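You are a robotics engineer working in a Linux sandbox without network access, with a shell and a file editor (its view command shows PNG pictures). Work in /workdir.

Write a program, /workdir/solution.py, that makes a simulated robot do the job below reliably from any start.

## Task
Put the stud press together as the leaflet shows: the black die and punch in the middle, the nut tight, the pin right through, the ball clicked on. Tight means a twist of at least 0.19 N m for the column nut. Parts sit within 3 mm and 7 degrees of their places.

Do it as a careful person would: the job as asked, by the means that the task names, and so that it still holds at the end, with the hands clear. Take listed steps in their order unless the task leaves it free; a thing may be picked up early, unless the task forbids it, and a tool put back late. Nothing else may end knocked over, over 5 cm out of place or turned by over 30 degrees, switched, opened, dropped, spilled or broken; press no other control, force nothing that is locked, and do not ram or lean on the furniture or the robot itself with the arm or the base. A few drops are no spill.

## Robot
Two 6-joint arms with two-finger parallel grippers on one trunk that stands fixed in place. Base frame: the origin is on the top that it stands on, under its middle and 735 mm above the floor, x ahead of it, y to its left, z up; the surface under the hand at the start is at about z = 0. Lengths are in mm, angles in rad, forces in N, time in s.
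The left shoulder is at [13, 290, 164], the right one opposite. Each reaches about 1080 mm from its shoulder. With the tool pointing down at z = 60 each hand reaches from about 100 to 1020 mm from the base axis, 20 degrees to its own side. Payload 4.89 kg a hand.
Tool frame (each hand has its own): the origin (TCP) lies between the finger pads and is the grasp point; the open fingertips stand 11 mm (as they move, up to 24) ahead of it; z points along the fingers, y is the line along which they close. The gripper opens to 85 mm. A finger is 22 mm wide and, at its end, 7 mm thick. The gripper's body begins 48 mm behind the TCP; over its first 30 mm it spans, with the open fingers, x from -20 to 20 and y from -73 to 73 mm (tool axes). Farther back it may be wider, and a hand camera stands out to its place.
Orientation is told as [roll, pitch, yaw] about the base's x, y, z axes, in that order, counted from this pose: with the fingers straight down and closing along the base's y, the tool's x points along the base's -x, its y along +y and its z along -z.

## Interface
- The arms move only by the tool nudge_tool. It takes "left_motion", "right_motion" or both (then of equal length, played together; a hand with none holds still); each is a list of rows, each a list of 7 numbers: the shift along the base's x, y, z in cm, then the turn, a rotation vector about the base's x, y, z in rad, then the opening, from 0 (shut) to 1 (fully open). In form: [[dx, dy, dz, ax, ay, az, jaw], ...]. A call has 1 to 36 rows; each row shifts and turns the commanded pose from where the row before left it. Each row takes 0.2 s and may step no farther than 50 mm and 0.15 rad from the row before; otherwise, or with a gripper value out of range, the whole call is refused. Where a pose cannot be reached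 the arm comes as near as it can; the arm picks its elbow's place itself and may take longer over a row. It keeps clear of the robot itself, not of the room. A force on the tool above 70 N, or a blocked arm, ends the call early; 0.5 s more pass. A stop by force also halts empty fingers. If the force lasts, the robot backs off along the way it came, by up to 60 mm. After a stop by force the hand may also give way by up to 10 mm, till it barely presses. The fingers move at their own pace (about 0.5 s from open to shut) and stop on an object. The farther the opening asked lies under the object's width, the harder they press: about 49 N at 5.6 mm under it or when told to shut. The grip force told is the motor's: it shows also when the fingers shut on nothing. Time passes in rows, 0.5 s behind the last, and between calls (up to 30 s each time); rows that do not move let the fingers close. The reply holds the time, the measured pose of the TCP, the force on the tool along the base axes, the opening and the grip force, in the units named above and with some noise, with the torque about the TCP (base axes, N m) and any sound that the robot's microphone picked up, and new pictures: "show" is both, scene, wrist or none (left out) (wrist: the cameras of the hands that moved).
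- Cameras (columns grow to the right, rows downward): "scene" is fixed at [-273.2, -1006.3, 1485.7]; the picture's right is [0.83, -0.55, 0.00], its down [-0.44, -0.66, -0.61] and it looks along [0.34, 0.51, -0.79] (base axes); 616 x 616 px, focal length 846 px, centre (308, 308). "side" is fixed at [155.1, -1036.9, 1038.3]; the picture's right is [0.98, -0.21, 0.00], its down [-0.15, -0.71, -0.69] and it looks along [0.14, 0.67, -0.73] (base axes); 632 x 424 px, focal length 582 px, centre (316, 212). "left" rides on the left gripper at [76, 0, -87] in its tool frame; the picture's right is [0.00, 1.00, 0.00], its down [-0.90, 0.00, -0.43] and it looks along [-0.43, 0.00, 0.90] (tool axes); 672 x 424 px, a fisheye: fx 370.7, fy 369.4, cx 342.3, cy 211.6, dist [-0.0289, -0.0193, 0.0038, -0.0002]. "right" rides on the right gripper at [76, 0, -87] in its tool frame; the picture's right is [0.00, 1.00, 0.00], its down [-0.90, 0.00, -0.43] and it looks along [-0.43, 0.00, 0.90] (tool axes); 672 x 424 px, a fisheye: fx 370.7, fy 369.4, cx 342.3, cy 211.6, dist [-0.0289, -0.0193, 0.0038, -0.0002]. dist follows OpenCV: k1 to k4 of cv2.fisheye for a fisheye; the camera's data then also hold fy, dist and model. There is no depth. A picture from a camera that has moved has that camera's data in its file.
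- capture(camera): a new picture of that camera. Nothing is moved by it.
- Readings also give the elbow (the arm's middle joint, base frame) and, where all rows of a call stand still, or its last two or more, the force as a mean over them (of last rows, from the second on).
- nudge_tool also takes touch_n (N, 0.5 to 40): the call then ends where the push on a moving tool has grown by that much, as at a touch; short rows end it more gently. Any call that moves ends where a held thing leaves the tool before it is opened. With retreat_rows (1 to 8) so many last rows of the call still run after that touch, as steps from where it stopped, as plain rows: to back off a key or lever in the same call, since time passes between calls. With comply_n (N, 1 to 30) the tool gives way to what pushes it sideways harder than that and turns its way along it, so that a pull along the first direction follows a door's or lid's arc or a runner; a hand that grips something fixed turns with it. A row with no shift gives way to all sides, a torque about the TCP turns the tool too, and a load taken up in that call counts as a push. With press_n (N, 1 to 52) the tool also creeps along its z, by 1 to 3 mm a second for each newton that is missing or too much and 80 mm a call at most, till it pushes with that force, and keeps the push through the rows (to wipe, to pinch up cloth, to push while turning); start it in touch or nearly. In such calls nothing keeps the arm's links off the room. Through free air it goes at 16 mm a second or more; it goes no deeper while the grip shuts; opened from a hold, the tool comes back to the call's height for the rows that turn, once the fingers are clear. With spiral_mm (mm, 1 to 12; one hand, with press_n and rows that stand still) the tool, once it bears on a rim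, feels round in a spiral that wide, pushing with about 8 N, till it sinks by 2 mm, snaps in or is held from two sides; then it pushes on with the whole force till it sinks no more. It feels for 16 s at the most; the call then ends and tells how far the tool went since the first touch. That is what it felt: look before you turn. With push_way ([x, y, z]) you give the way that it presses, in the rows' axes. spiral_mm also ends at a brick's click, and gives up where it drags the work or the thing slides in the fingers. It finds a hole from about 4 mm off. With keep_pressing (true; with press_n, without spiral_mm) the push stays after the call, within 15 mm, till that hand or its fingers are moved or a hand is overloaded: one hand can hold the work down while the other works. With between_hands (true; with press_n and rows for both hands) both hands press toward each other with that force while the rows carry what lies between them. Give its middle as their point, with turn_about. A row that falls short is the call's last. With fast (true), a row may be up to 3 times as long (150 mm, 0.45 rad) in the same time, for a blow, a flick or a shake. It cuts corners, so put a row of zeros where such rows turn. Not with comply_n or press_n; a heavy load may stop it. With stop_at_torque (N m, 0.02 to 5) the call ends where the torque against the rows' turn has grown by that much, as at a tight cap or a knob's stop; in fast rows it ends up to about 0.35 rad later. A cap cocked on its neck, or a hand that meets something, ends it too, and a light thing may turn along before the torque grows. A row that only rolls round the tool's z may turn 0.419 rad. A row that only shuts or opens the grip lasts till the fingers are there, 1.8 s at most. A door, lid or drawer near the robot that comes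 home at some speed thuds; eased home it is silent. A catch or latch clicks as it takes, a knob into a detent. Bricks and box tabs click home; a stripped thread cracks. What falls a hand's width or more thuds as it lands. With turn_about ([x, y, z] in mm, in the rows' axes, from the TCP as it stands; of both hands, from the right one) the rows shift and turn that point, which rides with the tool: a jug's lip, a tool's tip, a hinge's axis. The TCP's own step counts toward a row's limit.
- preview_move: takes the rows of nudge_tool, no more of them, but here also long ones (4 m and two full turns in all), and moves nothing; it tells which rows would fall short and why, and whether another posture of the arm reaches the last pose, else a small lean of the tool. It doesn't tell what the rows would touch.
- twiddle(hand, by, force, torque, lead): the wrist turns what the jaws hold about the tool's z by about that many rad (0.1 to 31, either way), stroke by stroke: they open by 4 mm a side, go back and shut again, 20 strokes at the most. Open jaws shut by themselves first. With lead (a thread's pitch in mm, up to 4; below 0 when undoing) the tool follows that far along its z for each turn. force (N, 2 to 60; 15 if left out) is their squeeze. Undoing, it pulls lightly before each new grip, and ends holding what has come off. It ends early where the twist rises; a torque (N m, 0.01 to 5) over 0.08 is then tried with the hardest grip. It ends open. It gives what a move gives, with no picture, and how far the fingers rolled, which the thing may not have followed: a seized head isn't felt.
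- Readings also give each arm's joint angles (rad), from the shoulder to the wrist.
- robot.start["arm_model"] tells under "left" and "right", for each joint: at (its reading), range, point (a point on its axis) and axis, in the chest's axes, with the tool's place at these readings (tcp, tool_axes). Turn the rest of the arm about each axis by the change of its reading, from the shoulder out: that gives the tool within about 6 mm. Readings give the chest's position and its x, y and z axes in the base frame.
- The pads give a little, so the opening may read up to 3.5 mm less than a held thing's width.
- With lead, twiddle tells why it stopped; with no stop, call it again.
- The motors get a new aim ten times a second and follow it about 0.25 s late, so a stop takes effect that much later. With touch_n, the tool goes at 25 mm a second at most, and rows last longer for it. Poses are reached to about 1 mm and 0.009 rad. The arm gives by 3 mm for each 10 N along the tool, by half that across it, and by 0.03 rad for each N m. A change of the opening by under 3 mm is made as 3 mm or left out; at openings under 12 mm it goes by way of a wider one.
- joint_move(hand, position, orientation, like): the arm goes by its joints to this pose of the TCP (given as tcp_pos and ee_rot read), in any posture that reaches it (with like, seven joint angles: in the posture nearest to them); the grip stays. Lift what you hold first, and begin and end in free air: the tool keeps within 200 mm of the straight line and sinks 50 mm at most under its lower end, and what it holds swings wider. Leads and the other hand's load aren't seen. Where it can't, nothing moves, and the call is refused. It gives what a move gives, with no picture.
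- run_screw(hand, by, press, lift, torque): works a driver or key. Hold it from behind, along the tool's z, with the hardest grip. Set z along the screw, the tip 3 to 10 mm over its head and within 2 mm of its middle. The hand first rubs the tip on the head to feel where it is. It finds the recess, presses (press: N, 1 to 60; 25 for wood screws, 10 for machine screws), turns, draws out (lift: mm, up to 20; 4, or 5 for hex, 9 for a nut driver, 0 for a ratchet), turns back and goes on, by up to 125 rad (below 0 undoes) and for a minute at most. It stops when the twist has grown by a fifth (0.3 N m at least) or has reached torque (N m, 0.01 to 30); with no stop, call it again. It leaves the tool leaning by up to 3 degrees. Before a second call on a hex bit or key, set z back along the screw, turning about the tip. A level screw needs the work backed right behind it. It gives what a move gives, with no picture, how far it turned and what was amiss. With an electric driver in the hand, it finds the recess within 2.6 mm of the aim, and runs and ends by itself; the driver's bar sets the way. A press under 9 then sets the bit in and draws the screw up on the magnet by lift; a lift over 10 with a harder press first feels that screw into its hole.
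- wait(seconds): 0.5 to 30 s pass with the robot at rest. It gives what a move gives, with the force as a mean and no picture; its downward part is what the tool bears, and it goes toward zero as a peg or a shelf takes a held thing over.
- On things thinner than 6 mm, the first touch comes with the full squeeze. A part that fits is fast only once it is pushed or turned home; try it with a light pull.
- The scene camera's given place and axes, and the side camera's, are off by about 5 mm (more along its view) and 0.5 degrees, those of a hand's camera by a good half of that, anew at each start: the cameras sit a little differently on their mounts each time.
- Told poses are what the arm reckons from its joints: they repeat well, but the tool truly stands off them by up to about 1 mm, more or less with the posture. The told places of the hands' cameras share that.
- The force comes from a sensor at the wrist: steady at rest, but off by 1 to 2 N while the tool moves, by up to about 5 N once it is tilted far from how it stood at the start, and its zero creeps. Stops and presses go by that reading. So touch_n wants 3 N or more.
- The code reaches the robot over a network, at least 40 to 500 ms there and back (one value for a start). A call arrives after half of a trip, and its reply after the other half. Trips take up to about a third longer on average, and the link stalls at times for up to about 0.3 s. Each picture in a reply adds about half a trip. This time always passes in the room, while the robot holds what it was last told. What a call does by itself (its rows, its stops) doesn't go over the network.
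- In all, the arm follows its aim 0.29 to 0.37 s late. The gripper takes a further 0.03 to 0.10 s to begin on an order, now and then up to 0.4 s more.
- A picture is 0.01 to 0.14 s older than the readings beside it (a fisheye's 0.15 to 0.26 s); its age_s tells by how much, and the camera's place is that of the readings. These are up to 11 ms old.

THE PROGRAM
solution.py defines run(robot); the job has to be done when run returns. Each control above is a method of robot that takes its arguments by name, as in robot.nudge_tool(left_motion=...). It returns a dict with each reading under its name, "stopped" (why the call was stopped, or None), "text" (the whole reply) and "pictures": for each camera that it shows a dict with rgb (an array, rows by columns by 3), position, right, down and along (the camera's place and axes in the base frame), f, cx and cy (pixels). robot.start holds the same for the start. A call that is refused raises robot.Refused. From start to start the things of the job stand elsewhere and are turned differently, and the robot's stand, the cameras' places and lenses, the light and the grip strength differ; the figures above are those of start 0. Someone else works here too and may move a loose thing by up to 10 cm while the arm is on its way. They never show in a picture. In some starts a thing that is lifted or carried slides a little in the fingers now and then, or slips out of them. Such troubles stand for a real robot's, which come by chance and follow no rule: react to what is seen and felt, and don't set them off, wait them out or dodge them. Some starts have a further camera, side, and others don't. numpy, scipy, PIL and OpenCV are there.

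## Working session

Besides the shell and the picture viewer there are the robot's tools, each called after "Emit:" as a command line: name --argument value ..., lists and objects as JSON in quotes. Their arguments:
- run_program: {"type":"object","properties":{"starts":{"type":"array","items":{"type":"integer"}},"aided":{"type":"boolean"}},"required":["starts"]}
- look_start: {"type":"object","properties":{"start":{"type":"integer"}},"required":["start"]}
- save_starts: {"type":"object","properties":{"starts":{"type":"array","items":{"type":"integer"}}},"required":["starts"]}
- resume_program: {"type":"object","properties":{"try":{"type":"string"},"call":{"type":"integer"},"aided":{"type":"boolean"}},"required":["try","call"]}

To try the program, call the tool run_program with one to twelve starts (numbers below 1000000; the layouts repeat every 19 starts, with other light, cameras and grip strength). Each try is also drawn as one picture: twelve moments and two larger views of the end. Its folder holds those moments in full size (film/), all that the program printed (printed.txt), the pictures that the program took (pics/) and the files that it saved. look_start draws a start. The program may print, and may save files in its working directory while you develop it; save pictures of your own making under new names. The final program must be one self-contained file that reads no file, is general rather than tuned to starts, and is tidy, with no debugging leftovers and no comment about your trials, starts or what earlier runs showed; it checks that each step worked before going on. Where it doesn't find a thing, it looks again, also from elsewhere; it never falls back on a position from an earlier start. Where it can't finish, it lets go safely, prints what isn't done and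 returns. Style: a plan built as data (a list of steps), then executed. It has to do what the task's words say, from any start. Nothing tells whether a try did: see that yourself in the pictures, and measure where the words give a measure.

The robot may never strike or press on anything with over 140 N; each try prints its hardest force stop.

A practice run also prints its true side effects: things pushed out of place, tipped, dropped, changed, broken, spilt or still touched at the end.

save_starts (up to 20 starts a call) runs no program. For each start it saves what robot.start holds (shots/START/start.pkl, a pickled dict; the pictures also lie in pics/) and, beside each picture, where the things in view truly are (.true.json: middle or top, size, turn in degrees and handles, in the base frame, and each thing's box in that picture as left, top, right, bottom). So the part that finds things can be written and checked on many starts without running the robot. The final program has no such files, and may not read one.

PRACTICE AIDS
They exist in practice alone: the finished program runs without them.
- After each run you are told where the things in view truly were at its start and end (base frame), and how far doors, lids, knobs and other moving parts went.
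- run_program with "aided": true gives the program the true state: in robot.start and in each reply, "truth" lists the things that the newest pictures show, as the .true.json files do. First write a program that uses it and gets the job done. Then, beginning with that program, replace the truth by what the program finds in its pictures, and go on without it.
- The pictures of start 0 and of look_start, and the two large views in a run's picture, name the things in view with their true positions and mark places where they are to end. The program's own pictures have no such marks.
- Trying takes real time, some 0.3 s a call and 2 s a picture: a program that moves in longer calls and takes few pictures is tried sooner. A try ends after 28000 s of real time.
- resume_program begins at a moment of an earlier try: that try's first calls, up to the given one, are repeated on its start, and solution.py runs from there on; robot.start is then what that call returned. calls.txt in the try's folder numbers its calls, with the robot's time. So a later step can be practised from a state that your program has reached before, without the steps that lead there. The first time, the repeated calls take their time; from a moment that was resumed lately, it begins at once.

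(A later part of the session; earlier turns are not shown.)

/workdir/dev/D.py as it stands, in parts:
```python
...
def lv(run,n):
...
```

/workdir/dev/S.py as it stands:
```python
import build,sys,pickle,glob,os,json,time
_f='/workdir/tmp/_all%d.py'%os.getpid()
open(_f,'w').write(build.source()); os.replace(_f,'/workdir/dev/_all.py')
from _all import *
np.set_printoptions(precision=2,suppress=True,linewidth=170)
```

Emit:
run_program --starts '[0,6,8,11,13,16,22,23,29]' --aided true

```text
start 0: the program ran to its end; ended at 995 s after 296 calls; force stops 0; side effects: none; picture: runs/021_start0/film.png
truly, at the start (base frame, mm): edge fence middle [208.0, 226.0, 28.0], turned -114.0 degrees; press head middle [464.0, 169.0, 48.0], turned -179.0 degrees; thick washer middle [330.0, 285.0, 23.0], turned -90.0 degrees; stud die middle [235.0, -295.0, 26.0], turned -90.0 degrees; return spring middle [261.0, -342.0, 23.0], turned -19.0 degrees; stud punch middle [355.0, -295.0, 43.0], turned -90.0 degrees; eyelet die middle [222.0, -337.0, 24.0], turned 94.0 degrees; return spring middle [262.0, -455.0, 23.0], turned 112.0 degrees; eyelet punch middle [389.0, -390.0, 43.0], turned -178.0 degrees; stud die middle [280.0, -155.0, 24.0], turned 42.0 degrees; return spring middle [287.0, -36.0, 23.0], turned 105.0 degrees; stud punch middle [347.0, -201.0, 43.0], turned 8.0 degrees; press lever middle [462.0, -262.0, 58.0], turned -32.0 degrees; pivot pin middle [450.0, -394.0, 27.0], turned 24.0 degrees; column nut middle [404.0, 350.0, 19.0], turned 77.0 degrees; handle ball middle [629.0, 301.0, 15.0], turned -58.0 degrees
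truly, at the end (base frame, mm): edge fence middle [378.0, -60.0, 46.0], turned -90.0 degrees; press head middle [404.0, -59.0, 123.0], turned -90.0 degrees; thick washer middle [459.0, -60.0, 159.0], turned -135.0 degrees; stud die middle [346.0, -8.0, 44.0], turned -59.0 degrees; return spring middle [346.0, -59.0, 114.0], turned -19.0 degrees; stud punch middle [346.0, -7.0, 106.0], turned -61.0 degrees; eyelet die middle [346.0, -60.0, 44.0], turned 63.0 degrees; return spring middle [346.0, -6.0, 114.0], turned -175.0 degrees; eyelet punch middle [346.0, -59.0, 106.0], turned -135.0 degrees; stud die middle [345.0, -112.0, 44.0], turned 43.0 degrees; return spring middle [346.0, -111.0, 114.0], turned -43.0 degrees; stud punch middle [346.0, -112.0, 106.0], turned 16.0 degrees; press lever middle [363.0, -60.0, 184.0], turned -90.0 degrees; pivot pin middle [401.0, -67.0, 147.0], turned 8.0 degrees; column nut middle [458.0, -60.0, 170.0], turned -106.0 degrees; handle ball middle [321.0, -61.0, 232.0], turned -113.0 degrees
The press is assembled.

start 6: the program ran to its end; ended at 1414 s after 448 calls; force stops 0; side effects: none; picture: runs/021_start6/film.png
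truly, at the start (base frame, mm): edge fence middle [233.0, 98.0, 28.0], turned 100.0 degrees; press head middle [352.0, 160.0, 48.0], turned 102.0 degrees; thick washer middle [330.0, 285.0, 23.0], turned -90.0 degrees; stud die middle [264.0, -298.0, 24.0], turned -171.0 degrees; return spring middle [391.0, -262.0, 23.0], turned 123.0 degrees; stud punch middle [355.0, -295.0, 43.0], turned -90.0 degrees; eyelet die middle [262.0, -382.0, 24.0], turned 162.0 degrees; return spring middle [534.0, -386.0, 23.0], turned -170.0 degrees; eyelet punch middle [348.0, -343.0, 43.0], turned 75.0 degrees; stud die middle [279.0, -180.0, 24.0], turned -14.0 degrees; return spring middle [275.0, -447.0, 23.0], turned -107.0 degrees; stud punch middle [345.0, -204.0, 43.0], turned 31.0 degrees; press lever middle [467.0, -270.0, 58.0], turned -90.0 degrees; pivot pin middle [449.0, -394.0, 27.0], turned 21.0 degrees; column nut middle [445.0, 323.0, 19.0], turned -142.0 degrees; handle ball middle [604.0, 297.0, 15.0], turned 83.0 degrees
truly, at the end (base frame, mm): edge fence middle [378.0, -59.0, 46.0], turned 90.0 degrees; press head middle [404.0, -59.0, 123.0], turned -90.0 degrees; thick washer middle [459.0, -60.0, 159.0], turned -135.0 degrees; stud die middle [345.0, -8.0, 44.0], turned 95.0 degrees; return spring middle [345.0, -58.0, 114.0], turned 157.0 degrees; stud punch middle [346.0, -7.0, 106.0], turned -42.0 degrees; eyelet die middle [345.0, -59.0, 44.0], turned -166.0 degrees; return spring middle [345.0, -111.0, 114.0], turned -111.0 degrees; eyelet punch middle [345.0, -58.0, 106.0], turned 106.0 degrees; stud die middle [345.0, -112.0, 44.0], turned -11.0 degrees; return spring middle [346.0, -6.0, 114.0], turned -53.0 degrees; stud punch middle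 [346.0, -111.0, 106.0], turned 44.0 degrees; press lever middle [364.0, -59.0, 185.0], turned -90.0 degrees; pivot pin middle [402.0, -66.0, 147.0], turned 7.0 degrees; column nut middle [458.0, -60.0, 170.0], turned 53.0 degrees; handle ball middle [322.0, -59.0, 232.0], turned -172.0 degrees
Setback: the ball cannot be fitted as it is held.
Setback: the ball cannot be fitted as it is held.
Setback: the ball, as it sits in the fingers, cannot be brought before its seat.
Setback: the ball cannot be fitted as it is held.
The press is assembled.

start 8: the program ran to its end; ended at 1023 s after 312 calls; force stops 0; side effects: none; picture: runs/021_start8/film.png
truly, at the start (base frame, mm): edge fence middle [281.0, 190.0, 28.0], turned -114.0 degrees; press head middle [431.0, 229.0, 48.0], turned -179.0 degrees; thick washer middle [330.0, 335.0, 23.0], turned -90.0 degrees; stud die middle [235.0, -245.0, 26.0], turned -90.0 degrees; return spring middle [246.0, -130.0, 23.0], turned 155.0 degrees; stud punch middle [355.0, -245.0, 43.0], turned -90.0 degrees; eyelet die middle [220.0, -276.0, 22.0], turned 24.0 degrees; return spring middle [427.0, -150.0, 23.0], turned -18.0 degrees; eyelet punch middle [374.0, -297.0, 43.0], turned 14.0 degrees; stud die middle [235.0, -180.0, 26.0], turned -90.0 degrees; return spring middle [293.0, -262.0, 23.0], turned -123.0 degrees; stud punch middle [355.0, -180.0, 43.0], turned -90.0 degrees; press lever middle [325.0, -439.0, 57.0], turned -81.0 degrees; pivot pin middle [449.0, -344.0, 27.0], turned 24.0 degrees; column nut middle [387.0, 376.0, 19.0], turned -176.0 degrees; handle ball middle [575.0, 466.0, 14.0], turned -160.0 degrees
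truly, at the end (base frame, mm): edge fence middle [379.0, -10.0, 46.0], turned -90.0 degrees; press head middle [404.0, -10.0, 123.0], turned -90.0 degrees; thick washer middle [459.0, -10.0, 159.0], turned -134.0 degrees; stud die middle [345.0, -62.0, 44.0], turned -100.0 degrees; return spring middle [346.0, -9.0, 114.0], turned 140.0 degrees; stud punch middle [346.0, 43.0, 106.0], turned -60.0 degrees; eyelet die middle [346.0, -10.0, 44.0], turned -122.0 degrees; return spring middle [345.0, -61.0, 114.0], turned -4.0 degrees; eyelet punch middle [346.0, -9.0, 106.0], turned 50.0 degrees; stud die middle [346.0, 42.0, 44.0], turned -84.0 degrees; return spring middle [346.0, 43.0, 114.0], turned -144.0 degrees; stud punch middle [346.0, -61.0, 106.0], turned -83.0 degrees; press lever middle [364.0, -8.0, 185.0], turned -91.0 degrees; pivot pin middle [402.0, -17.0, 147.0], turned 170.0 degrees; column nut middle [458.0, -10.0, 170.0], turned 15.0 degrees; handle ball middle [322.0, -7.0, 232.0], turned -144.0 degrees
Setback: the left arm did not get where it was sent (out of reach).
Setback: the left arm did not get where it was sent (out of reach).
The press is assembled.

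start 11: the program ran to its end; ended at 1140 s after 306 calls; force stops 0; side effects: none; picture: runs/021_start11/film.png
truly, at the start (base frame, mm): edge fence middle [163.0, 295.0, 24.0], turned -6.0 degrees; press head middle [414.0, 205.0, 48.0], turned -90.0 degrees; thick washer middle [330.0, 335.0, 23.0], turned -90.0 degrees; stud die middle [235.0, -245.0, 26.0], turned -90.0 degrees; return spring middle [267.0, -346.0, 23.0], turned -145.0 degrees; stud punch middle [355.0, -245.0, 43.0], turned -90.0 degrees; eyelet die middle [218.0, -325.0, 24.0], turned 8.0 degrees; return spring middle [273.0, -65.0, 23.0], turned 129.0 degrees; eyelet punch middle [380.0, -295.0, 43.0], turned -43.0 degrees; stud die middle [235.0, -180.0, 26.0], turned -90.0 degrees; return spring middle [211.0, -132.0, 23.0], turned -38.0 degrees; stud punch middle [355.0, -180.0, 43.0], turned -90.0 degrees; press lever middle [467.0, -220.0, 58.0], turned -90.0 degrees; pivot pin middle [449.0, -344.0, 27.0], turned 24.0 degrees; column nut middle [414.0, 365.0, 19.0], turned -54.0 degrees; handle ball middle [491.0, 399.0, 26.0], turned 82.0 degrees
truly, at the end (base frame, mm): edge fence middle [378.0, -9.0, 46.0], turned 90.0 degrees; press head middle [404.0, -9.0, 123.0], turned -90.0 degrees; thick washer middle [459.0, -10.0, 159.0], turned -136.0 degrees; stud die middle [345.0, 42.0, 44.0], turned -64.0 degrees; return spring middle [347.0, 43.0, 114.0], turned -99.0 degrees; stud punch middle [346.0, -61.0, 106.0], turned -71.0 degrees; eyelet die middle [345.0, -10.0, 44.0], turned -155.0 degrees; return spring middle [346.0, -61.0, 114.0], turned 128.0 degrees; eyelet punch middle [346.0, -9.0, 106.0], turned -1.0 degrees; stud die middle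 [345.0, -62.0, 44.0], turned -105.0 degrees; return spring middle [346.0, -9.0, 114.0], turned -52.0 degrees; stud punch middle [346.0, 43.0, 106.0], turned -75.0 degrees; press lever middle [364.0, -9.0, 184.0], turned -90.0 degrees; pivot pin middle [402.0, -17.0, 147.0], turned 7.0 degrees; column nut middle [458.0, -10.0, 170.0], turned 144.0 degrees; handle ball middle [322.0, -9.0, 231.0], turned 17.0 degrees
The press is assembled.

start 13: the program ran to its end; ended at 987 s after 304 calls; force stops 0; side effects: none; picture: runs/021_start13/film.png
truly, at the start (base frame, mm): edge fence middle [222.0, 211.0, 28.0], turned 41.0 degrees; press head middle [414.0, 305.0, 48.0], turned -90.0 degrees; thick washer middle [330.0, 435.0, 23.0], turned -90.0 degrees; stud die middle [235.0, -145.0, 26.0], turned -90.0 degrees; return spring middle [196.0, -254.0, 12.0], turned 89.0 degrees; stud punch middle [355.0, -145.0, 43.0], turned -90.0 degrees; eyelet die middle [245.0, -238.0, 20.0], turned -161.0 degrees; return spring middle [337.0, -313.0, 23.0], turned 67.0 degrees; eyelet punch middle [298.0, -180.0, 43.0], turned 131.0 degrees; stud die middle [255.0, -54.0, 20.0], turned 148.0 degrees; return spring middle [209.0, -93.0, 23.0], turned -70.0 degrees; stud punch middle [287.0, -20.0, 43.0], turned 34.0 degrees; press lever middle [465.0, -131.0, 58.0], turned -167.0 degrees; pivot pin middle [449.0, -244.0, 27.0], turned 24.0 degrees; column nut middle [394.0, 486.0, 19.0], turned -127.0 degrees; handle ball middle [525.0, 459.0, 26.0], turned 23.0 degrees
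truly, at the end (base frame, mm): edge fence middle [379.0, 90.0, 46.0], turned 90.0 degrees; press head middle [404.0, 90.0, 123.0], turned -90.0 degrees; thick washer middle [459.0, 90.0, 159.0], turned -135.0 degrees; stud die middle [345.0, 142.0, 44.0], turned -86.0 degrees; return spring middle [346.0, 90.0, 114.0], turned -166.0 degrees; stud punch middle [346.0, 39.0, 106.0], turned -75.0 degrees; eyelet die middle [345.0, 90.0, 44.0], turned 150.0 degrees; return spring middle [346.0, 143.0, 114.0], turned 112.0 degrees; eyelet punch middle [346.0, 91.0, 106.0], turned 146.0 degrees; stud die middle [345.0, 38.0, 44.0], turned 145.0 degrees; return spring middle [346.0, 39.0, 114.0], turned -53.0 degrees; stud punch middle [346.0, 143.0, 106.0], turned 37.0 degrees; press lever middle [364.0, 91.0, 184.0], turned -90.0 degrees; pivot pin middle [402.0, 83.0, 147.0], turned 7.0 degrees; column nut middle [458.0, 90.0, 170.0], turned 57.0 degrees; handle ball middle [322.0, 91.0, 232.0], turned -23.0 degrees
Setback: the nut is no longer where it was.
The press is assembled.

start 16: the program ran to its end; ended at 1042 s after 313 calls; force stops 0; side effects: none; picture: runs/021_start16/film.png
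truly, at the start (base frame, mm): edge fence middle [193.0, 119.0, 27.0], turned 172.0 degrees; press head middle [414.0, 205.0, 48.0], turned -90.0 degrees; thick washer middle [330.0, 335.0, 23.0], turned -90.0 degrees; stud die middle [235.0, -245.0, 26.0], turned -90.0 degrees; return spring middle [388.0, -170.0, 23.0], turned 165.0 degrees; stud punch middle [355.0, -245.0, 43.0], turned -90.0 degrees; eyelet die middle [211.0, -309.0, 24.0], turned -157.0 degrees; return spring middle [394.0, -389.0, 23.0], turned -155.0 degrees; eyelet punch middle [310.0, -276.0, 43.0], turned 81.0 degrees; stud die middle [235.0, -180.0, 26.0], turned -90.0 degrees; return spring middle [253.0, -358.0, 23.0], turned 81.0 degrees; stud punch middle [355.0, -180.0, 43.0], turned -90.0 degrees; press lever middle [467.0, -220.0, 58.0], turned -90.0 degrees; pivot pin middle [449.0, -344.0, 27.0], turned 24.0 degrees; column nut middle [470.0, 313.0, 19.0], turned 66.0 degrees; handle ball middle [529.0, 244.0, 26.0], turned -74.0 degrees
truly, at the end (base frame, mm): edge fence middle [378.0, -9.0, 46.0], turned 90.0 degrees; press head middle [404.0, -10.0, 123.0], turned -90.0 degrees; thick washer middle [459.0, -10.0, 159.0], turned -128.0 degrees; stud die middle [345.0, -62.0, 44.0], turned -88.0 degrees; return spring middle [346.0, -62.0, 114.0], turned -151.0 degrees; stud punch middle [346.0, 42.0, 106.0], turned -66.0 degrees; eyelet die middle [346.0, -10.0, 44.0], turned 74.0 degrees; return spring middle [346.0, -10.0, 114.0], turned -112.0 degrees; eyelet punch middle [346.0, -9.0, 106.0], turned 111.0 degrees; stud die middle [345.0, 42.0, 44.0], turned -90.0 degrees; return spring middle [346.0, 43.0, 114.0], turned 128.0 degrees; stud punch middle [346.0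, -62.0, 106.0], turned -79.0 degrees; press lever middle [364.0, -9.0, 184.0], turned -90.0 degrees; pivot pin middle [402.0, -17.0, 147.0], turned 8.0 degrees; column nut middle [458.0, -10.0, 170.0], turned -102.0 degrees; handle ball middle [322.0, -10.0, 232.0], turned -132.0 degrees
Setback: the brass punch, as it sits in the fingers, cannot be brought before its seat.
Setback: the brass punch cannot be fitted as it is held.
The press is assembled.

start 22: the program ran to its end; ended at 1051 s after 321 calls; force stops 0; side effects: none; picture: runs/021_start22/film.png
truly, at the start (base frame, mm): edge fence middle [189.0, 286.0, 26.0], turned 162.0 degrees; press head middle [414.0, 155.0, 48.0], turned -90.0 degrees; thick washer middle [330.0, 285.0, 23.0], turned -90.0 degrees; stud die middle [243.0, -325.0, 20.0], turned -95.0 degrees; return spring middle [422.0, -492.0, 12.0], turned 75.0 degrees; stud punch middle [355.0, -295.0, 43.0], turned -90.0 degrees; eyelet die middle [269.0, -379.0, 24.0], turned 102.0 degrees; return spring middle [508.0, -412.0, 23.0], turned 152.0 degrees; eyelet punch middle [314.0, -339.0, 43.0], turned 176.0 degrees; stud die middle [257.0, -159.0, 24.0], turned 81.0 degrees; return spring middle [210.0, -65.0, 23.0], turned -132.0 degrees; stud punch middle [355.0, -230.0, 43.0], turned -90.0 degrees; press lever middle [467.0, -270.0, 58.0], turned -90.0 degrees; pivot pin middle [449.0, -394.0, 27.0], turned 24.0 degrees; column nut middle [463.0, 383.0, 8.0], turned 26.0 degrees; handle ball middle [519.0, 350.0, 26.0], turned -112.0 degrees
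truly, at the end (base frame, mm): edge fence middle [378.0, -60.0, 46.0], turned 90.0 degrees; press head middle [404.0, -60.0, 123.0], turned -90.0 degrees; thick washer middle [459.0, -60.0, 159.0], turned -141.0 degrees; stud die middle [345.0, -112.0, 44.0], turned 148.0 degrees; return spring middle [345.0, -60.0, 114.0], turned -174.0 degrees; stud punch middle [346.0, -8.0, 106.0], turned -59.0 degrees; eyelet die middle [346.0, -60.0, 44.0], turned 131.0 degrees; return spring middle [345.0, -112.0, 114.0], turned -159.0 degrees; eyelet punch middle [346.0, -60.0, 106.0], turned -158.0 degrees; stud die middle [345.0, -8.0, 44.0], turned 93.0 degrees; stud punch middle [346.0, -112.0, 106.0], turned -83.0 degrees; press lever middle [364.0, -60.0, 184.0], turned -89.0 degrees; pivot pin middle [402.0, -68.0, 147.0], turned 8.0 degrees; column nut middle [458.0, -60.0, 170.0], turned -59.0 degrees; handle ball middle [322.0, -61.0, 231.0], turned -158.0 degrees
Setback: the brass die cannot be fitted as it is held.
Setback: the brass punch has left the fingers.
The press is assembled.

start 23: the program ran to its end; ended at 1159 s after 339 calls; force stops 0; side effects: none; picture: runs/021_start23/film.png
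truly, at the start (base frame, mm): edge fence middle [156.0, 181.0, 17.0], turned -118.0 degrees; press head middle [414.0, 205.0, 48.0], turned -90.0 degrees; thick washer middle [330.0, 335.0, 23.0], turned -90.0 degrees; stud die middle [235.0, -245.0, 26.0], turned -90.0 degrees; return spring middle [289.0, -152.0, 23.0], turned 14.0 degrees; stud punch middle [355.0, -245.0, 43.0], turned -90.0 degrees; eyelet die middle [331.0, -329.0, 24.0], turned -77.0 degrees; return spring middle [525.0, -414.0, 23.0], turned -115.0 degrees; eyelet punch middle [385.0, -335.0, 43.0], turned -142.0 degrees; stud die middle [235.0, -180.0, 26.0], turned -90.0 degrees; return spring middle [446.0, -439.0, 12.0], turned 65.0 degrees; stud punch middle [355.0, -180.0, 43.0], turned -90.0 degrees; press lever middle [558.0, -316.0, 53.0], turned -165.0 degrees; pivot pin middle [449.0, -344.0, 27.0], turned 24.0 degrees; column nut middle [429.0, 423.0, 10.0], turned 161.0 degrees; handle ball middle [591.0, 290.0, 15.0], turned -5.0 degrees
truly, at the end (base frame, mm): edge fence middle [378.0, -10.0, 46.0], turned -90.0 degrees; press head middle [404.0, -9.0, 123.0], turned -91.0 degrees; thick washer middle [459.0, -10.0, 159.0], turned -140.0 degrees; stud die middle [345.0, 42.0, 44.0], turned -75.0 degrees; return spring middle [345.0, -60.0, 114.0], turned -2.0 degrees; stud punch middle [345.0, -60.0, 106.0], turned -70.0 degrees; eyelet die middle [345.0, -10.0, 44.0], turned 60.0 degrees; return spring middle [345.0, -8.0, 114.0], turned -68.0 degrees; eyelet punch middle [346.0, -8.0, 106.0], turned -97.0 degrees; stud die middle [345.0, -62.0, 44.0], turned -105.0 degrees; return spring middle [347.0, 44.0, 114.0], turned -144.0 degrees; stud punch middle [347.0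, 44.0, 106.0], turned -76.0 degrees; press lever middle [363.0, -8.0, 184.0], turned -91.0 degrees; pivot pin middle [402.0, -16.0, 147.0], turned 171.0 degrees; column nut middle [458.0, -10.0, 170.0], turned 78.0 degrees; handle ball middle [321.0, -8.0, 231.0], turned 92.0 degrees
Setback: the black die has left the fingers.
Setback: the ball has left the fingers.
The press is assembled.

start 29: the program ran to its end; ended at 1198 s after 344 calls; force stops 0; side effects: none; picture: runs/021_start29/film.png
truly, at the start (base frame, mm): edge fence middle [208.0, 57.0, 28.0], turned -79.0 degrees; press head middle [395.0, 154.0, 48.0], turned -31.0 degrees; thick washer middle [280.0, 285.0, 23.0], turned -90.0 degrees; stud die middle [185.0, -295.0, 26.0], turned -90.0 degrees; return spring middle [470.0, -98.0, 23.0], turned 146.0 degrees; stud punch middle [305.0, -295.0, 43.0], turned -90.0 degrees; eyelet die middle [258.0, -323.0, 24.0], turned 115.0 degrees; return spring middle [380.0, -452.0, 23.0], turned -20.0 degrees; eyelet punch middle [342.0, -338.0, 43.0], turned -96.0 degrees; stud die middle [185.0, -230.0, 26.0], turned -90.0 degrees; return spring middle [313.0, -490.0, 12.0], turned -26.0 degrees; stud punch middle [305.0, -230.0, 43.0], turned -90.0 degrees; press lever middle [417.0, -270.0, 58.0], turned -90.0 degrees; pivot pin middle [399.0, -394.0, 27.0], turned 24.0 degrees; column nut middle [391.0, 371.0, 10.0], turned 16.0 degrees; handle ball middle [562.0, 359.0, 15.0], turned -87.0 degrees
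truly, at the end (base frame, mm): edge fence middle [329.0, -60.0, 46.0], turned -90.0 degrees; press head middle [354.0, -60.0, 123.0], turned -90.0 degrees; thick washer middle [409.0, -60.0, 159.0], turned -150.0 degrees; stud die middle [296.0, -8.0, 44.0], turned -120.0 degrees; return spring middle [296.0, -112.0, 114.0], turned 159.0 degrees; stud punch middle [296.0, -112.0, 106.0], turned -56.0 degrees; eyelet die middle [295.0, -60.0, 44.0], turned 144.0 degrees; return spring middle [295.0, -60.0, 114.0], turned 22.0 degrees; eyelet punch middle [295.0, -60.0, 106.0], turned -51.0 degrees; stud die middle [296.0, -112.0, 44.0], turned -113.0 degrees; return spring middle [296.0, -8.0, 114.0], turned 129.0 degrees; stud punch middle [296.0, -7.0, 106.0], turned -76.0 degrees; press lever middle [314.0, -63.0, 185.0], turned -85.0 degrees; pivot pin middle [352.0, -67.0, 147.0], turned 9.0 degrees; column nut middle [408.0, -60.0, 170.0], turned -89.0 degrees; handle ball middle [272.0, -66.0, 232.0], turned -112.0 degrees
Setback: the brass die has left the fingers.
Not in place: lever, ball.
```

```bash
cd /workdir && awk '/STEP 13/{p=1} p' runs/021_start29/log.txt | cut -c1-200; ls runs/021_start29/film | tr '\n' ' '
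```

```text
  874 #241 == STEP 13 lever rss 319
  877 #242 is_seated brass punch True ['v105'] like 0.77 off [0.3 0.8 -0.3] drift [0.2 0.2 0.0 -0.2] cpu0.2
  877 #242 is_seated black punch True ['v105'] like 0.95 off [0.3 -0.4 -0.8] drift [0.2 0.2 0.0 -0.2] cpu0.3
  877 #242 is_seated brass punch True ['v105'] like 0.83 off [0.4 -1.4 -1.3] drift [0.2 0.2 0.0 -0.2] cpu0.3
  884 #244 examine lever ['v106', 'v107'] [418.2 -269.1 57.6] moved 1.35 tilt 0 [0.74] cpu2.2
  884 #244 choose_pick right lean 0 w 17.60 cost 0.27 mid [6.3 0.0 -17.4] rel 0 cpu0.5
  891 #246     like 0.79
  895 #248 reach_in corr [-0.5 -0.4 0.3] miss [-0.1 -0.3 -0.5]  cpu0.0
  900 #250 pick_up width 17.90 F [-0.8 -0.2 -3.2] cpu0.1
  903 #251 measure_hold v109 d [-0.1 0.2 -0.1] rot -0.07 sup 0.56 cpu0.2
  903 #251 line_up drift [-0.2 0.0 0.3 3.5] short 0.00 lean 0 yaw 0.00 cpu0.5
  909 #253     touch off [0.4 0.0 0.0] F [0.5 -0.3 -2.6] w 17.90 stopped in row 15 (right hand): the force on the tool change 
  912 #255 is_seated lever True ['v110'] like 0.73 off [0.2 0.2 0.7] drift [-0.0 0.4 0.1 -0.8] cpu0.2
  912 #255 == STEP 14 pin rss 319
  920 #257 examine pin ['v111', 'v112'] [399.5 -393.3 27.3] moved 0.95 tilt 90 [0.71] cpu1.3
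  920 #257 choose_pick right lean 5 w 20.20 cost 0.47 mid [-26.2 0.0 18.6] rel 90 cpu0.2
  925 #259     like 0.69
  928 #261 reach_in corr [0.0 -0.4 -0.2] miss [0.2 -0.3 0.3]  cpu0.0
  933 #263 pick_up width 20.70 F [-0.2 -0.4 -1.4] cpu0.1
  937 #264 measure_hold v114 d [-0.5 -0.1 0.5] rot -0.08 sup 0.70 cpu0.2
  937 #264 line_up drift [0.1 -0.4 0.5 -1.5] short 0.00 lean 0 yaw 1.57 cpu0.4
  945 #266     touch off [0.5 0.4 -0.3] F [-0.2 -0.7 -0.6] w 20.70 stopped in row 26 (right hand): the force on the tool change 
  948 #268 is_seated pin True ['v115'] like 0.74 off [0.5 -0.9 1.0] drift [0.2 0.4 0.0 -1.0] cpu0.2
  948 #268 == STEP 15 ball rss 319
  956 #270 examine ball ['v116', 'v117'] [563.1 358.3 15.8] moved 1.13 tilt 0 [0.97] cpu0.5
  969 #273 examine_ball 5 [0.0 0.0 -1.0] cpu0.5
  969 #273 choose_pick left lean 1 w 30.80 cost 0.18 mid [-0.0 0.0 14.9] rel 0 cpu0.1
  976 #275     like 0.97
  980 #277 reach_in corr [-1.0 -0.0 -0.1] miss [-0.2 0.0 0.3]  cpu0.0
  984 #279 pick_up width 30.80 F [-0.3 -0.3 -0.5] cpu0.1
  984 #280 measure_hold v122 d [0.0 -0.2 -0.1] rot -0.00 sup 0.93 cpu0.1
 1001 #285 inspect_ball True [16.0 -87.0 46.0] cpu0.8
 1020 #289     like 0.97
 1024 #291 reach_in corr [-1.4 -2.1 1.4] miss [-0.6 0.1 -0.3]  cpu0.0
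 1031 #295 hand_over right width 30.80 [337.4 -196.8 247.7] 81 cpu0.9
 1031 #296 measure_hold v125 d [0.3 0.4 0.5] rot -0.00 sup 0.69 cpu0.1
 1072 #307 inspect_ball False [-9.0 -99.0 -14.0] cpu1.2
 1087 #310     like 0.97
 1091 #312 reach_in corr [1.6 0.6 2.2] miss [-0.5 0.2 0.0]  cpu0.0
 1098 #316 hand_over left width 30.80 [435.6 -147.8 250.8] 83 cpu1.1
 1098 #317 measure_hold v130 d [0.5 0.0 0.7] rot 0.00 sup 0.89 cpu0.1
 1112 #321 inspect_ball True [-78.0 27.0 56.0] cpu0.4
 1121 #323 measure_hold v132 d [0.1 -0.8 0.4] rot -0.00 sup 0.87 cpu0.1
 1121 #323 line_up drift [-0.1 -0.0 -0.3 9.2] short 1.30 lean 56 yaw -0.93 cpu0.3
 1126 #325     touch off [-0.0 0.3 1.6] F [0.4 -1.5 1.8] w 30.80 stopped in row 10 (left hand): the force on the tool changed 
 1143 #326     spiral off [-2.4 -5.1 0.7] F [-0.3 -1.8 6.7] w 30.80  
 1147 #328 is_seated ball True ['v133'] like 0.91 off [-0.3 -0.2 -0.0] drift [-1.2 -5.3 0.0 13.3] cpu0.1
 1156 #332     touch off [-10.1 1.8 33.6] F [-0.5 -0.5 1.0] w 0.00 stopped in row 5 (left hand): the force on the tool changed  
 1156 #333     heard snap
 1160 #333     press off [-11.0 0.9 31.0] F [-8.1 1.3 39.3] w 0.00  snap
 1168 #336 is_seated fence True ['v135'] like 0.52 off [-0.1 0.2 0.2] drift [1.4 0.5 0.2 2.2] cpu0.2
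 1168 #336 is_seated lever False ['v135'] like 0.00 off [31.6 -0.2 -109.3] drift [-0.1 0.3 -0.1 4.4] cpu0.2
 1176 #338 is_seated lever False ['v136', 'v137'] like 0.00 off [31.6 -0.2 -109.3] drift [0.5 0.4 0.0 1.5] cpu0.5
 1176 #338 is_seated pin False ['v135'] like 0.00 off [0.9 -1.0 1.9] drift [-0.1 0.3 -0.1 4.4] cpu0.2
 1184 #340 is_seated pin True ['v138', 'v139'] like 0.75 off [-0.7 -0.3 1.7] drift [0.3 0.0 -0.1 5.4] cpu0.5
 1184 #340 is_seated ball False ['v135'] like 0.26 off [-1.2 0.0 1.1] drift [-0.5 -1.1 -0.1 4.9] cpu0.1
 1192 #342 is_seated ball False ['v140', 'v141'] like 0.00 off [-1.2 0.0 -0.2] drift [-2.0 -3.6 -0.1 9.5] cpu0.3
 1198 #344 END
00_0s.png 01_30s.png 02_104s.png 03_133s.png 04_175s.png 05_252s.png 06_316s.png 07_437s.png 08_633s.png 09_781s.png 10_1081s.png 11_1198s.png 
```

View /workdir/runs/021_start22/film.png

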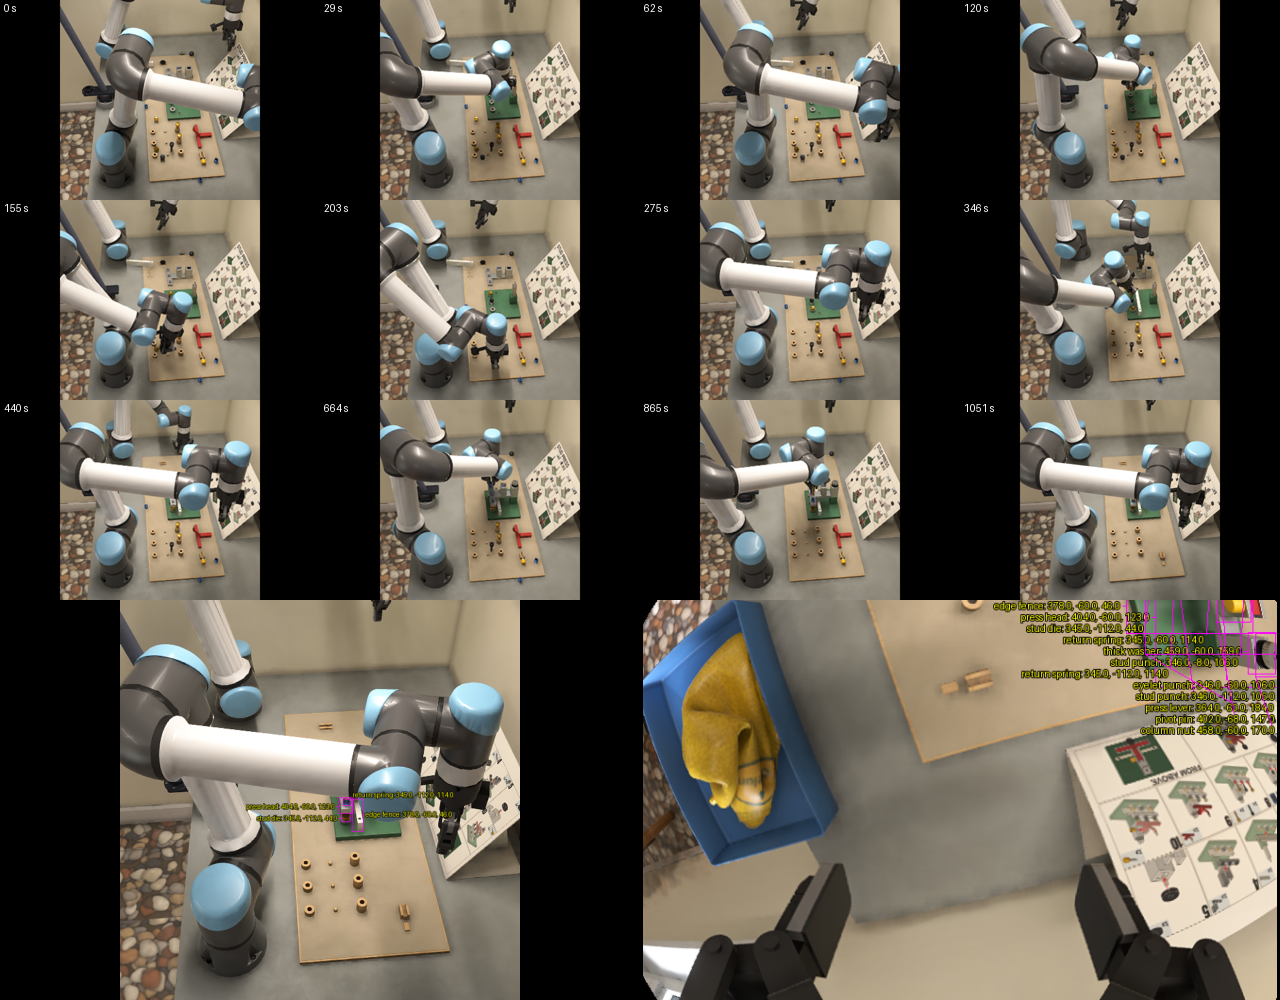

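```bash
cd /workdir/dev && python3 - <<'E'
from D import *
for f in sorted(glob.glob('../runs/021_start22/v*.pkl'))[-4:]:
    v=lv('021_start22',int(os.path.basename(f)[1:4])); print(v.name,[t['centre'] for t in v.truth if 'spring' in t['name']])
E
cd ..; awk '/STEP 15/{p=1} p' runs/021_start6/log.txt | grep -v "    like\|reach_in" | cut -c1-170; echo; grep -n -B4 -A3 "!!" runs/021_start8/log.txt | cut -c1-200
```

```text
v124_line_up_ball [[345.0, -60.0, 114.0], [345.0, -112.0, 114.0], [346.0, -7.0, 114.0]]
v125_carry_out_ball [[345.0, -60.0, 114.0], [345.0, -112.0, 114.0], [346.0, -7.0, 114.0]]
v126_come_over_ball [[345.0, -60.0, 114.0], [345.0, -112.0, 114.0], [346.0, -7.0, 114.0]]
v127_look_over_ball [[345.0, -60.0, 114.0], [345.0, -112.0, 114.0], [346.0, -8.0, 114.0]]
  882 #265 == STEP 15 ball rss 320
  889 #267 examine ball ['v109', 'v110'] [605.0 297.9 16.3] moved 0.77 tilt 0 [0.96] cpu0.5
  902 #270 examine_ball 5 [0.0 -0.0 -1.0] cpu0.5
  902 #270 choose_pick left lean 1 w 30.80 cost 0.18 mid [-0.0 0.0 14.9] rel 0 cpu0.1
  914 #276 pick_up width 32.10 F [0.4 -0.1 -0.8] cpu0.1
  914 #277 measure_hold v115 d [0.5 1.1 -0.1] rot 0.00 sup 0.95 cpu0.1
  954 #289 inspect_ball False [-28.0 -92.0 -29.0] cpu1.3
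  976 #299 hand_over right width 31.30 [440.1 -202.5 249.6] 70 cpu1.0
  976 #300 measure_hold v120 d [0.0 1.4 -0.4] rot -0.00 sup 0.74 cpu0.1
 1005 #308 inspect_ball True [55.0 -78.0 29.0] cpu0.8
 1019 #312 put_down [456.7 -251.0 91.8] cpu0.2
 1019 #312 !! hand_over the ball cannot be fitted as it is held
 1019 #312 !! make_ready the ball cannot be fitted as it is held
 1025 #314 examine ball ['v123', 'v124'] [463.3 -251.8 27.2] moved 7.46 tilt 0 [0.84] cpu0.6
 1045 #319 examine_ball 5 [0.0 0.0 -1.0] cpu0.5
 1045 #319 choose_pick right lean 1 w 30.80 cost 0.18 mid [-0.0 0.0 14.9] rel 0 cpu0.1
 1058 #325 pick_up width 31.60 F [0.4 -0.1 -1.1] cpu0.1
 1058 #326 measure_hold v129 d [-0.1 0.0 -0.1] rot -0.00 sup 0.80 cpu0.1
 1078 #333 inspect_ball True [51.0 -85.0 14.0] cpu0.7
 1090 #337 put_down [455.6 -249.9 87.0] cpu0.1
 1090 #337 !! hand_over the ball cannot be fitted as it is held
 1090 #337 !! make_ready the ball cannot be fitted as it is held
 1099 #340 examine ball ['v132', 'v133'] [455.6 -249.9 27.2] moved 0.18 tilt 82 [0.94] cpu0.7
 1106 #341 examine_ball 3 [-0.2 -0.9 -0.3] cpu0.2
 1106 #341 choose_pick right lean 28 w 30.80 cost 0.27 mid [-0.0 0.0 17.9] rel 45 cpu0.1
 1118 #347 pick_up width 31.60 F [-0.6 0.6 -1.4] cpu0.1
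 1118 #348 measure_hold v136 d [0.1 -0.7 -0.3] rot 0.00 sup 0.80 cpu0.1
 1143 #355 inspect_ball False [4.0 99.0 10.0] cpu0.8
 1167 #364 hand_over left width 31.30 [435.5 -148.4 166.8] 37 cpu0.4
 1167 #365 measure_hold v140 d [1.2 0.5 0.7] rot -0.00 sup 0.76 cpu0.1
 1182 #370 inspect_ball True [1.0 -87.0 49.0] cpu0.7
 1204 #379 hand_over right width 31.30 [337.1 151.3 172.2] 47 cpu0.4
 1204 #380 measure_hold v143 d [0.7 0.6 0.5] rot -0.00 sup 0.26 cpu0.1
 1234 #388 inspect_ball True [-5.0 -64.0 76.0] cpu0.9
 1246 #390 measure_hold v146 d [0.4 -0.9 -7.1] rot -0.00 sup 0.85 cpu0.1
 1246 #390 !! line_up the ball, as it sits in the fingers, cannot be brought before its seat
 1246 #390 !! fit_in the ball, as it sits in the fingers, cannot be brought before its seat
 1246 #390 measure_hold v147 d [0.0 -0.0 -0.1] rot 0.00 sup 0.84 cpu0.1
 1262 #394 inspect_ball True [9.0 -63.0 77.0] cpu0.9
 1276 #398 put_down [457.5 -250.8 80.5] cpu0.4
 1276 #398 !! hand_over the ball cannot be fitted as it is held
 1276 #398 !! make_ready the ball cannot be fitted as it is held
 1282 #400 examine ball ['v149', 'v150'] [455.0 -250.0 27.1] moved 2.20 tilt 39 [0.97] cpu0.6
 1302 #404 examine_ball 5 [0.0 -0.0 -1.0] cpu0.5
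 1302 #404 choose_pick right lean 1 w 30.80 cost 0.18 mid [-0.0 0.0 14.9] rel 0 cpu0.1
 1316 #410 pick_up width 31.30 F [0.2 0.6 -1.2] cpu0.1
 1316 #411 measure_hold v155 d [1.0 -0.1 0.3] rot -0.00 sup 0.87 cpu0.1
 1332 #415 inspect_ball True [3.0 -76.0 65.0] cpu0.7
 1357 #425 hand_over left width 31.60 [436.4 18.9 247.7] 46 cpu0.5
 1357 #426 measure_hold v158 d [-0.0 0.1 -0.4] rot 0.00 sup 0.74 cpu0.1
 1370 #430 inspect_ball True [-70.0 -2.0 71.0] cpu0.4
 1380 #432 measure_hold v160 d [1.3 0.6 1.0] rot 0.00 sup 0.81 cpu0.1
 1380 #432 line_up drift [-2.0 1.2 0.0 5.5] short 1.30 lean 45 yaw -1.04 cpu0.3
 1384 #435     touch off [0.1 -0.6 12.9] F [1.4 -0.2 1.0] w 31.30 stopped in row 5 (left hand): the force on the tool changed  
 1388 #436     spiral off [1.1 0.2 0.2] F [1.2 0.0 1.6] w 31.30 stopped in row 3 (left hand): it sank and bears again, or is 
 1391 #438 is_seated ball True ['v161'] like 0.93 off [0.7 0.3 -0.3] drift [-0.5 0.5 -0.1 6.0] cpu0.1
 1398 #442     touch off [-3.0 8.2 31.5] F [0.4 -0.2 0.9] w 0.00 stopped in row 6 (left hand): the force on the tool changed  
 1398 #443     heard snap
 1402 #443     press off [-4.1 7.0 28.8] F [-6.3 2.0 39.8] w 0.00  snap
 1410 #446 is_seated fence True ['v163'] like 0.84 off [-0.2 0.8 0.2] drift [3.1 -2.1 0.3 -5.6] cpu0.2
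 1410 #446 is_seated lever True ['v163'] like 0.77 off [0.4 -0.4 0.3] drift [0.4 0.7 -0.1 -1.7] cpu0.3
 1410 #446 is_seated pin True ['v163'] like 0.77 off [0.2 -1.5 1.5] drift [0.4 0.7 -0.1 -1.7] cpu0.3
 1410 #446 is_seated ball True ['v163'] like 0.95 off [-0.1 -0.1 0.0] drift [0.8 0.3 0.1 8.9] cpu0.1
 1414 #448 END
```

```bash
cd /workdir; for s in 16 22 23 29 13; do echo "=== $s"; grep -B4 -A3 "!!" runs/021_start$s/log.txt | grep -v "    like" | cut -c1-170; done
```

```text
=== 16
  728 #197 pick_up width 19.50 F [0.2 1.0 -1.6] cpu0.1
  731 #198 measure_hold v082 d [0.4 -1.1 0.3] rot -0.22 sup 0.62 cpu0.2
  731 #198 line_up drift [0.2 -0.1 0.0 -3.6] short 0.00 lean 0 yaw 1.31 cpu0.5
  731 #198 is_seated spring True ['v083'] like 0.91 off [0.2 -0.5 -0.7] drift [-0.0 0.0 0.0 -0.5] cpu0.3
  731 #198 !! line_up the brass punch, as it sits in the fingers, cannot be brought before its seat
  731 #198 !! fit_in the brass punch, as it sits in the fingers, cannot be brought before its seat
  741 #202 put_down [375.0 199.6 124.7] cpu0.1
  741 #202 !! hand_over the brass punch cannot be fitted as it is held
  741 #202 !! make_ready the brass punch cannot be fitted as it is held
  749 #204 examine brass punch ['v084', 'v085'] [355.8 -244.9 42.9] moved 0.72 tilt 0 [0.84] cpu1.2
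  749 #204 choose_pick right lean 0 w 19 cost 0.12 mid [0.0 0.0 36.9] rel 0 cpu0.2
=== 22
  167 #50 is_seated black die True ['v032'] like 0.90 off [0.8 0.0 0.6] drift [-0.3 -0.1 0.5 1.7] cpu0.2
  167 #50 == STEP 2 brass die rss 318
  178 #52 examine brass die ['v033', 'v034'] [242.3 -325.1 20.8] moved 1.34 tilt 66 [0.77] cpu1.0
  178 #52 choose_pick left lean 21 w 21.20 cost 1.45 mid [-0.1 -0.0 29.4] rel 45 cpu1.3
  182 #53 !! pick_up the right arm is in the way
  182 #53 choose_pick right lean 15 w 21.20 cost 1.00 mid [-3.0 -0.0 24.4] rel 75 cpu4.6
  194 #57 reach_in corr [0.0 -0.2 0.1] miss [-0.5 0.1 -0.1]  cpu0.0
  198 #59 pick_up width 22.10 F [-0.4 0.1 -1.2] cpu0.1
  210 #63 put_down [314.1 -429.1 91.3] cpu0.1
  210 #63 !! hand_over the brass die cannot be fitted as it is held
  210 #63 !! make_ready the brass die cannot be fitted as it is held
  219 #65 examine brass die ['v036', 'v037'] [315.3 -425.0 22.2] moved 5.15 tilt 90 [0.74] cpu1.2
  219 #65 choose_pick right lean 2 w 8 cost 1.22 mid [14.8 -0.0 18.8] rel 90 cpu5.2
--
  826 #235 examine brass punch ['v095', 'v096'] [354.3 -231.1 43.5] moved 0.54 tilt 0 [0.88] cpu1.1
  826 #235 choose_pick right lean 0 w 19 cost 0.12 mid [0.0 0.0 36.9] rel 0 cpu0.3
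  835 #239 reach_in corr [-0.7 -0.6 -0.3] miss [0.3 -0.3 -0.1]  cpu0.0
  839 #241 !! pick_up the brass punch has left the fingers
  845 #243 examine brass punch ['v098', 'v099'] [354.5 -232.3 43.3] moved 47.14 tilt 0 [0.83] cpu2.3
  845 #243 choose_pick right lean 0 w 19 cost 0.12 mid [0.0 0.0 36.9] rel 0 cpu0.4
=== 23
  153 #43 reach_in corr [-0.7 -0.2 0.2] miss [-0.0 0.0 -0.6]  cpu0.0
  157 #45 pick_up width 22.10 F [-0.2 0.0 -0.5] cpu0.1
  157 #46     heard thud
  157 #46     STOP stopped in row 9 (right hand): the held thing left the tool; the commanded pose is now the measured one  _m
  160 #46 !! line_up the black die has left the fingers
  160 #46 !! fit_in the black die has left the fingers
  175 #50 examine black die ['v033', 'v034'] [264.4 -190.9 21.8] moved 0.40 tilt 90 [0.79] cpu1.3
  175 #50 examine black die ['v033', 'v034'] [264.4 -190.9 21.8] moved 147.02 tilt 90 [0.79] cpu2.7
  175 #50 choose_pick left lean 47 w 21.20 cost 1.45 mid [-0.1 -0.0 29.4] rel 45 cpu1.1
--
 1025 #296 measure_hold v124 d [0.4 -0.0 0.5] rot 0.00 sup 0.93 cpu0.1
 1038 #300 inspect_ball True [-89.0 -34.0 -30.0] cpu0.5
 1040 #302     heard thud
 1040 #302     STOP stopped in row 18 (right hand): the held thing left the tool; the commanded pose is now the measured one  _m
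 1045 #302 !! hand_over the ball has left the fingers
 1045 #302 !! make_ready the ball has left the fingers
 1064 #307 examine ball ['v128', 'v129'] [372.5 -128.5 26.8] moved 0.54 tilt 9 [0.72] cpu0.8
 1064 #307 examine ball ['v128', 'v129'] [372.5 -128.5 26.8] moved 141.52 tilt 9 [0.72] cpu2.0
 1080 #310 examine_ball 5 [0.0 0.0 -1.0] cpu0.5
=== 29
  108 #26 examine brass die ['v023', 'v024'] [186.1 -230.0 25.3] moved 2.26 tilt 0 [0.77] cpu1.1
  108 #26 choose_pick right lean 0 w 21.20 cost 0.70 mid [0.0 -0.0 30.3] rel 0 cpu0.3
  117 #30 reach_in corr [-0.7 0.5 -0.1] miss [-0.0 -0.3 0.1]  cpu0.0
  120 #32 !! pick_up the brass die has left the fingers
  133 #34 examine brass die ['v026', 'v027'] [185.3 -293.7 25.2] moved 0.90 tilt 0 [0.81] cpu1.1
  133 #34 choose_pick right lean 15 w 21.20 cost 0.70 mid [-2.5 -0.0 29.9] rel 15 cpu0.5
=== 13
  345 #120 is_seated washer True ['v056'] like 0.86 off [0.3 -0.2 -1.2] drift [0.2 -0.4 0.7 1.3] cpu0.2
  345 #120 == STEP 6 nut rss 319
  353 #122 examine nut ['v057', 'v058'] [392.9 485.0 18.8] moved 0.97 tilt 0 [0.67] cpu1.2
  353 #122 choose_pick left lean 0 w 30 cost 0.27 mid [-0.0 0.0 20.4] rel 0 cpu0.2
  359 #124 !! pick_up the nut is no longer where it was
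  382 #129 examine nut ['v063', 'v064'] [385.5 425.3 18.8] moved 0.20 tilt 0 [0.76] cpu1.1
  382 #129 examine nut ['v063', 'v064'] [385.5 425.3 18.8] moved 60.14 tilt 0 [0.76] cpu3.8
  382 #129 choose_pick left lean 0 w 30 cost 0.27 mid [-0.0 0.0 20.4] rel 0 cpu0.1
```

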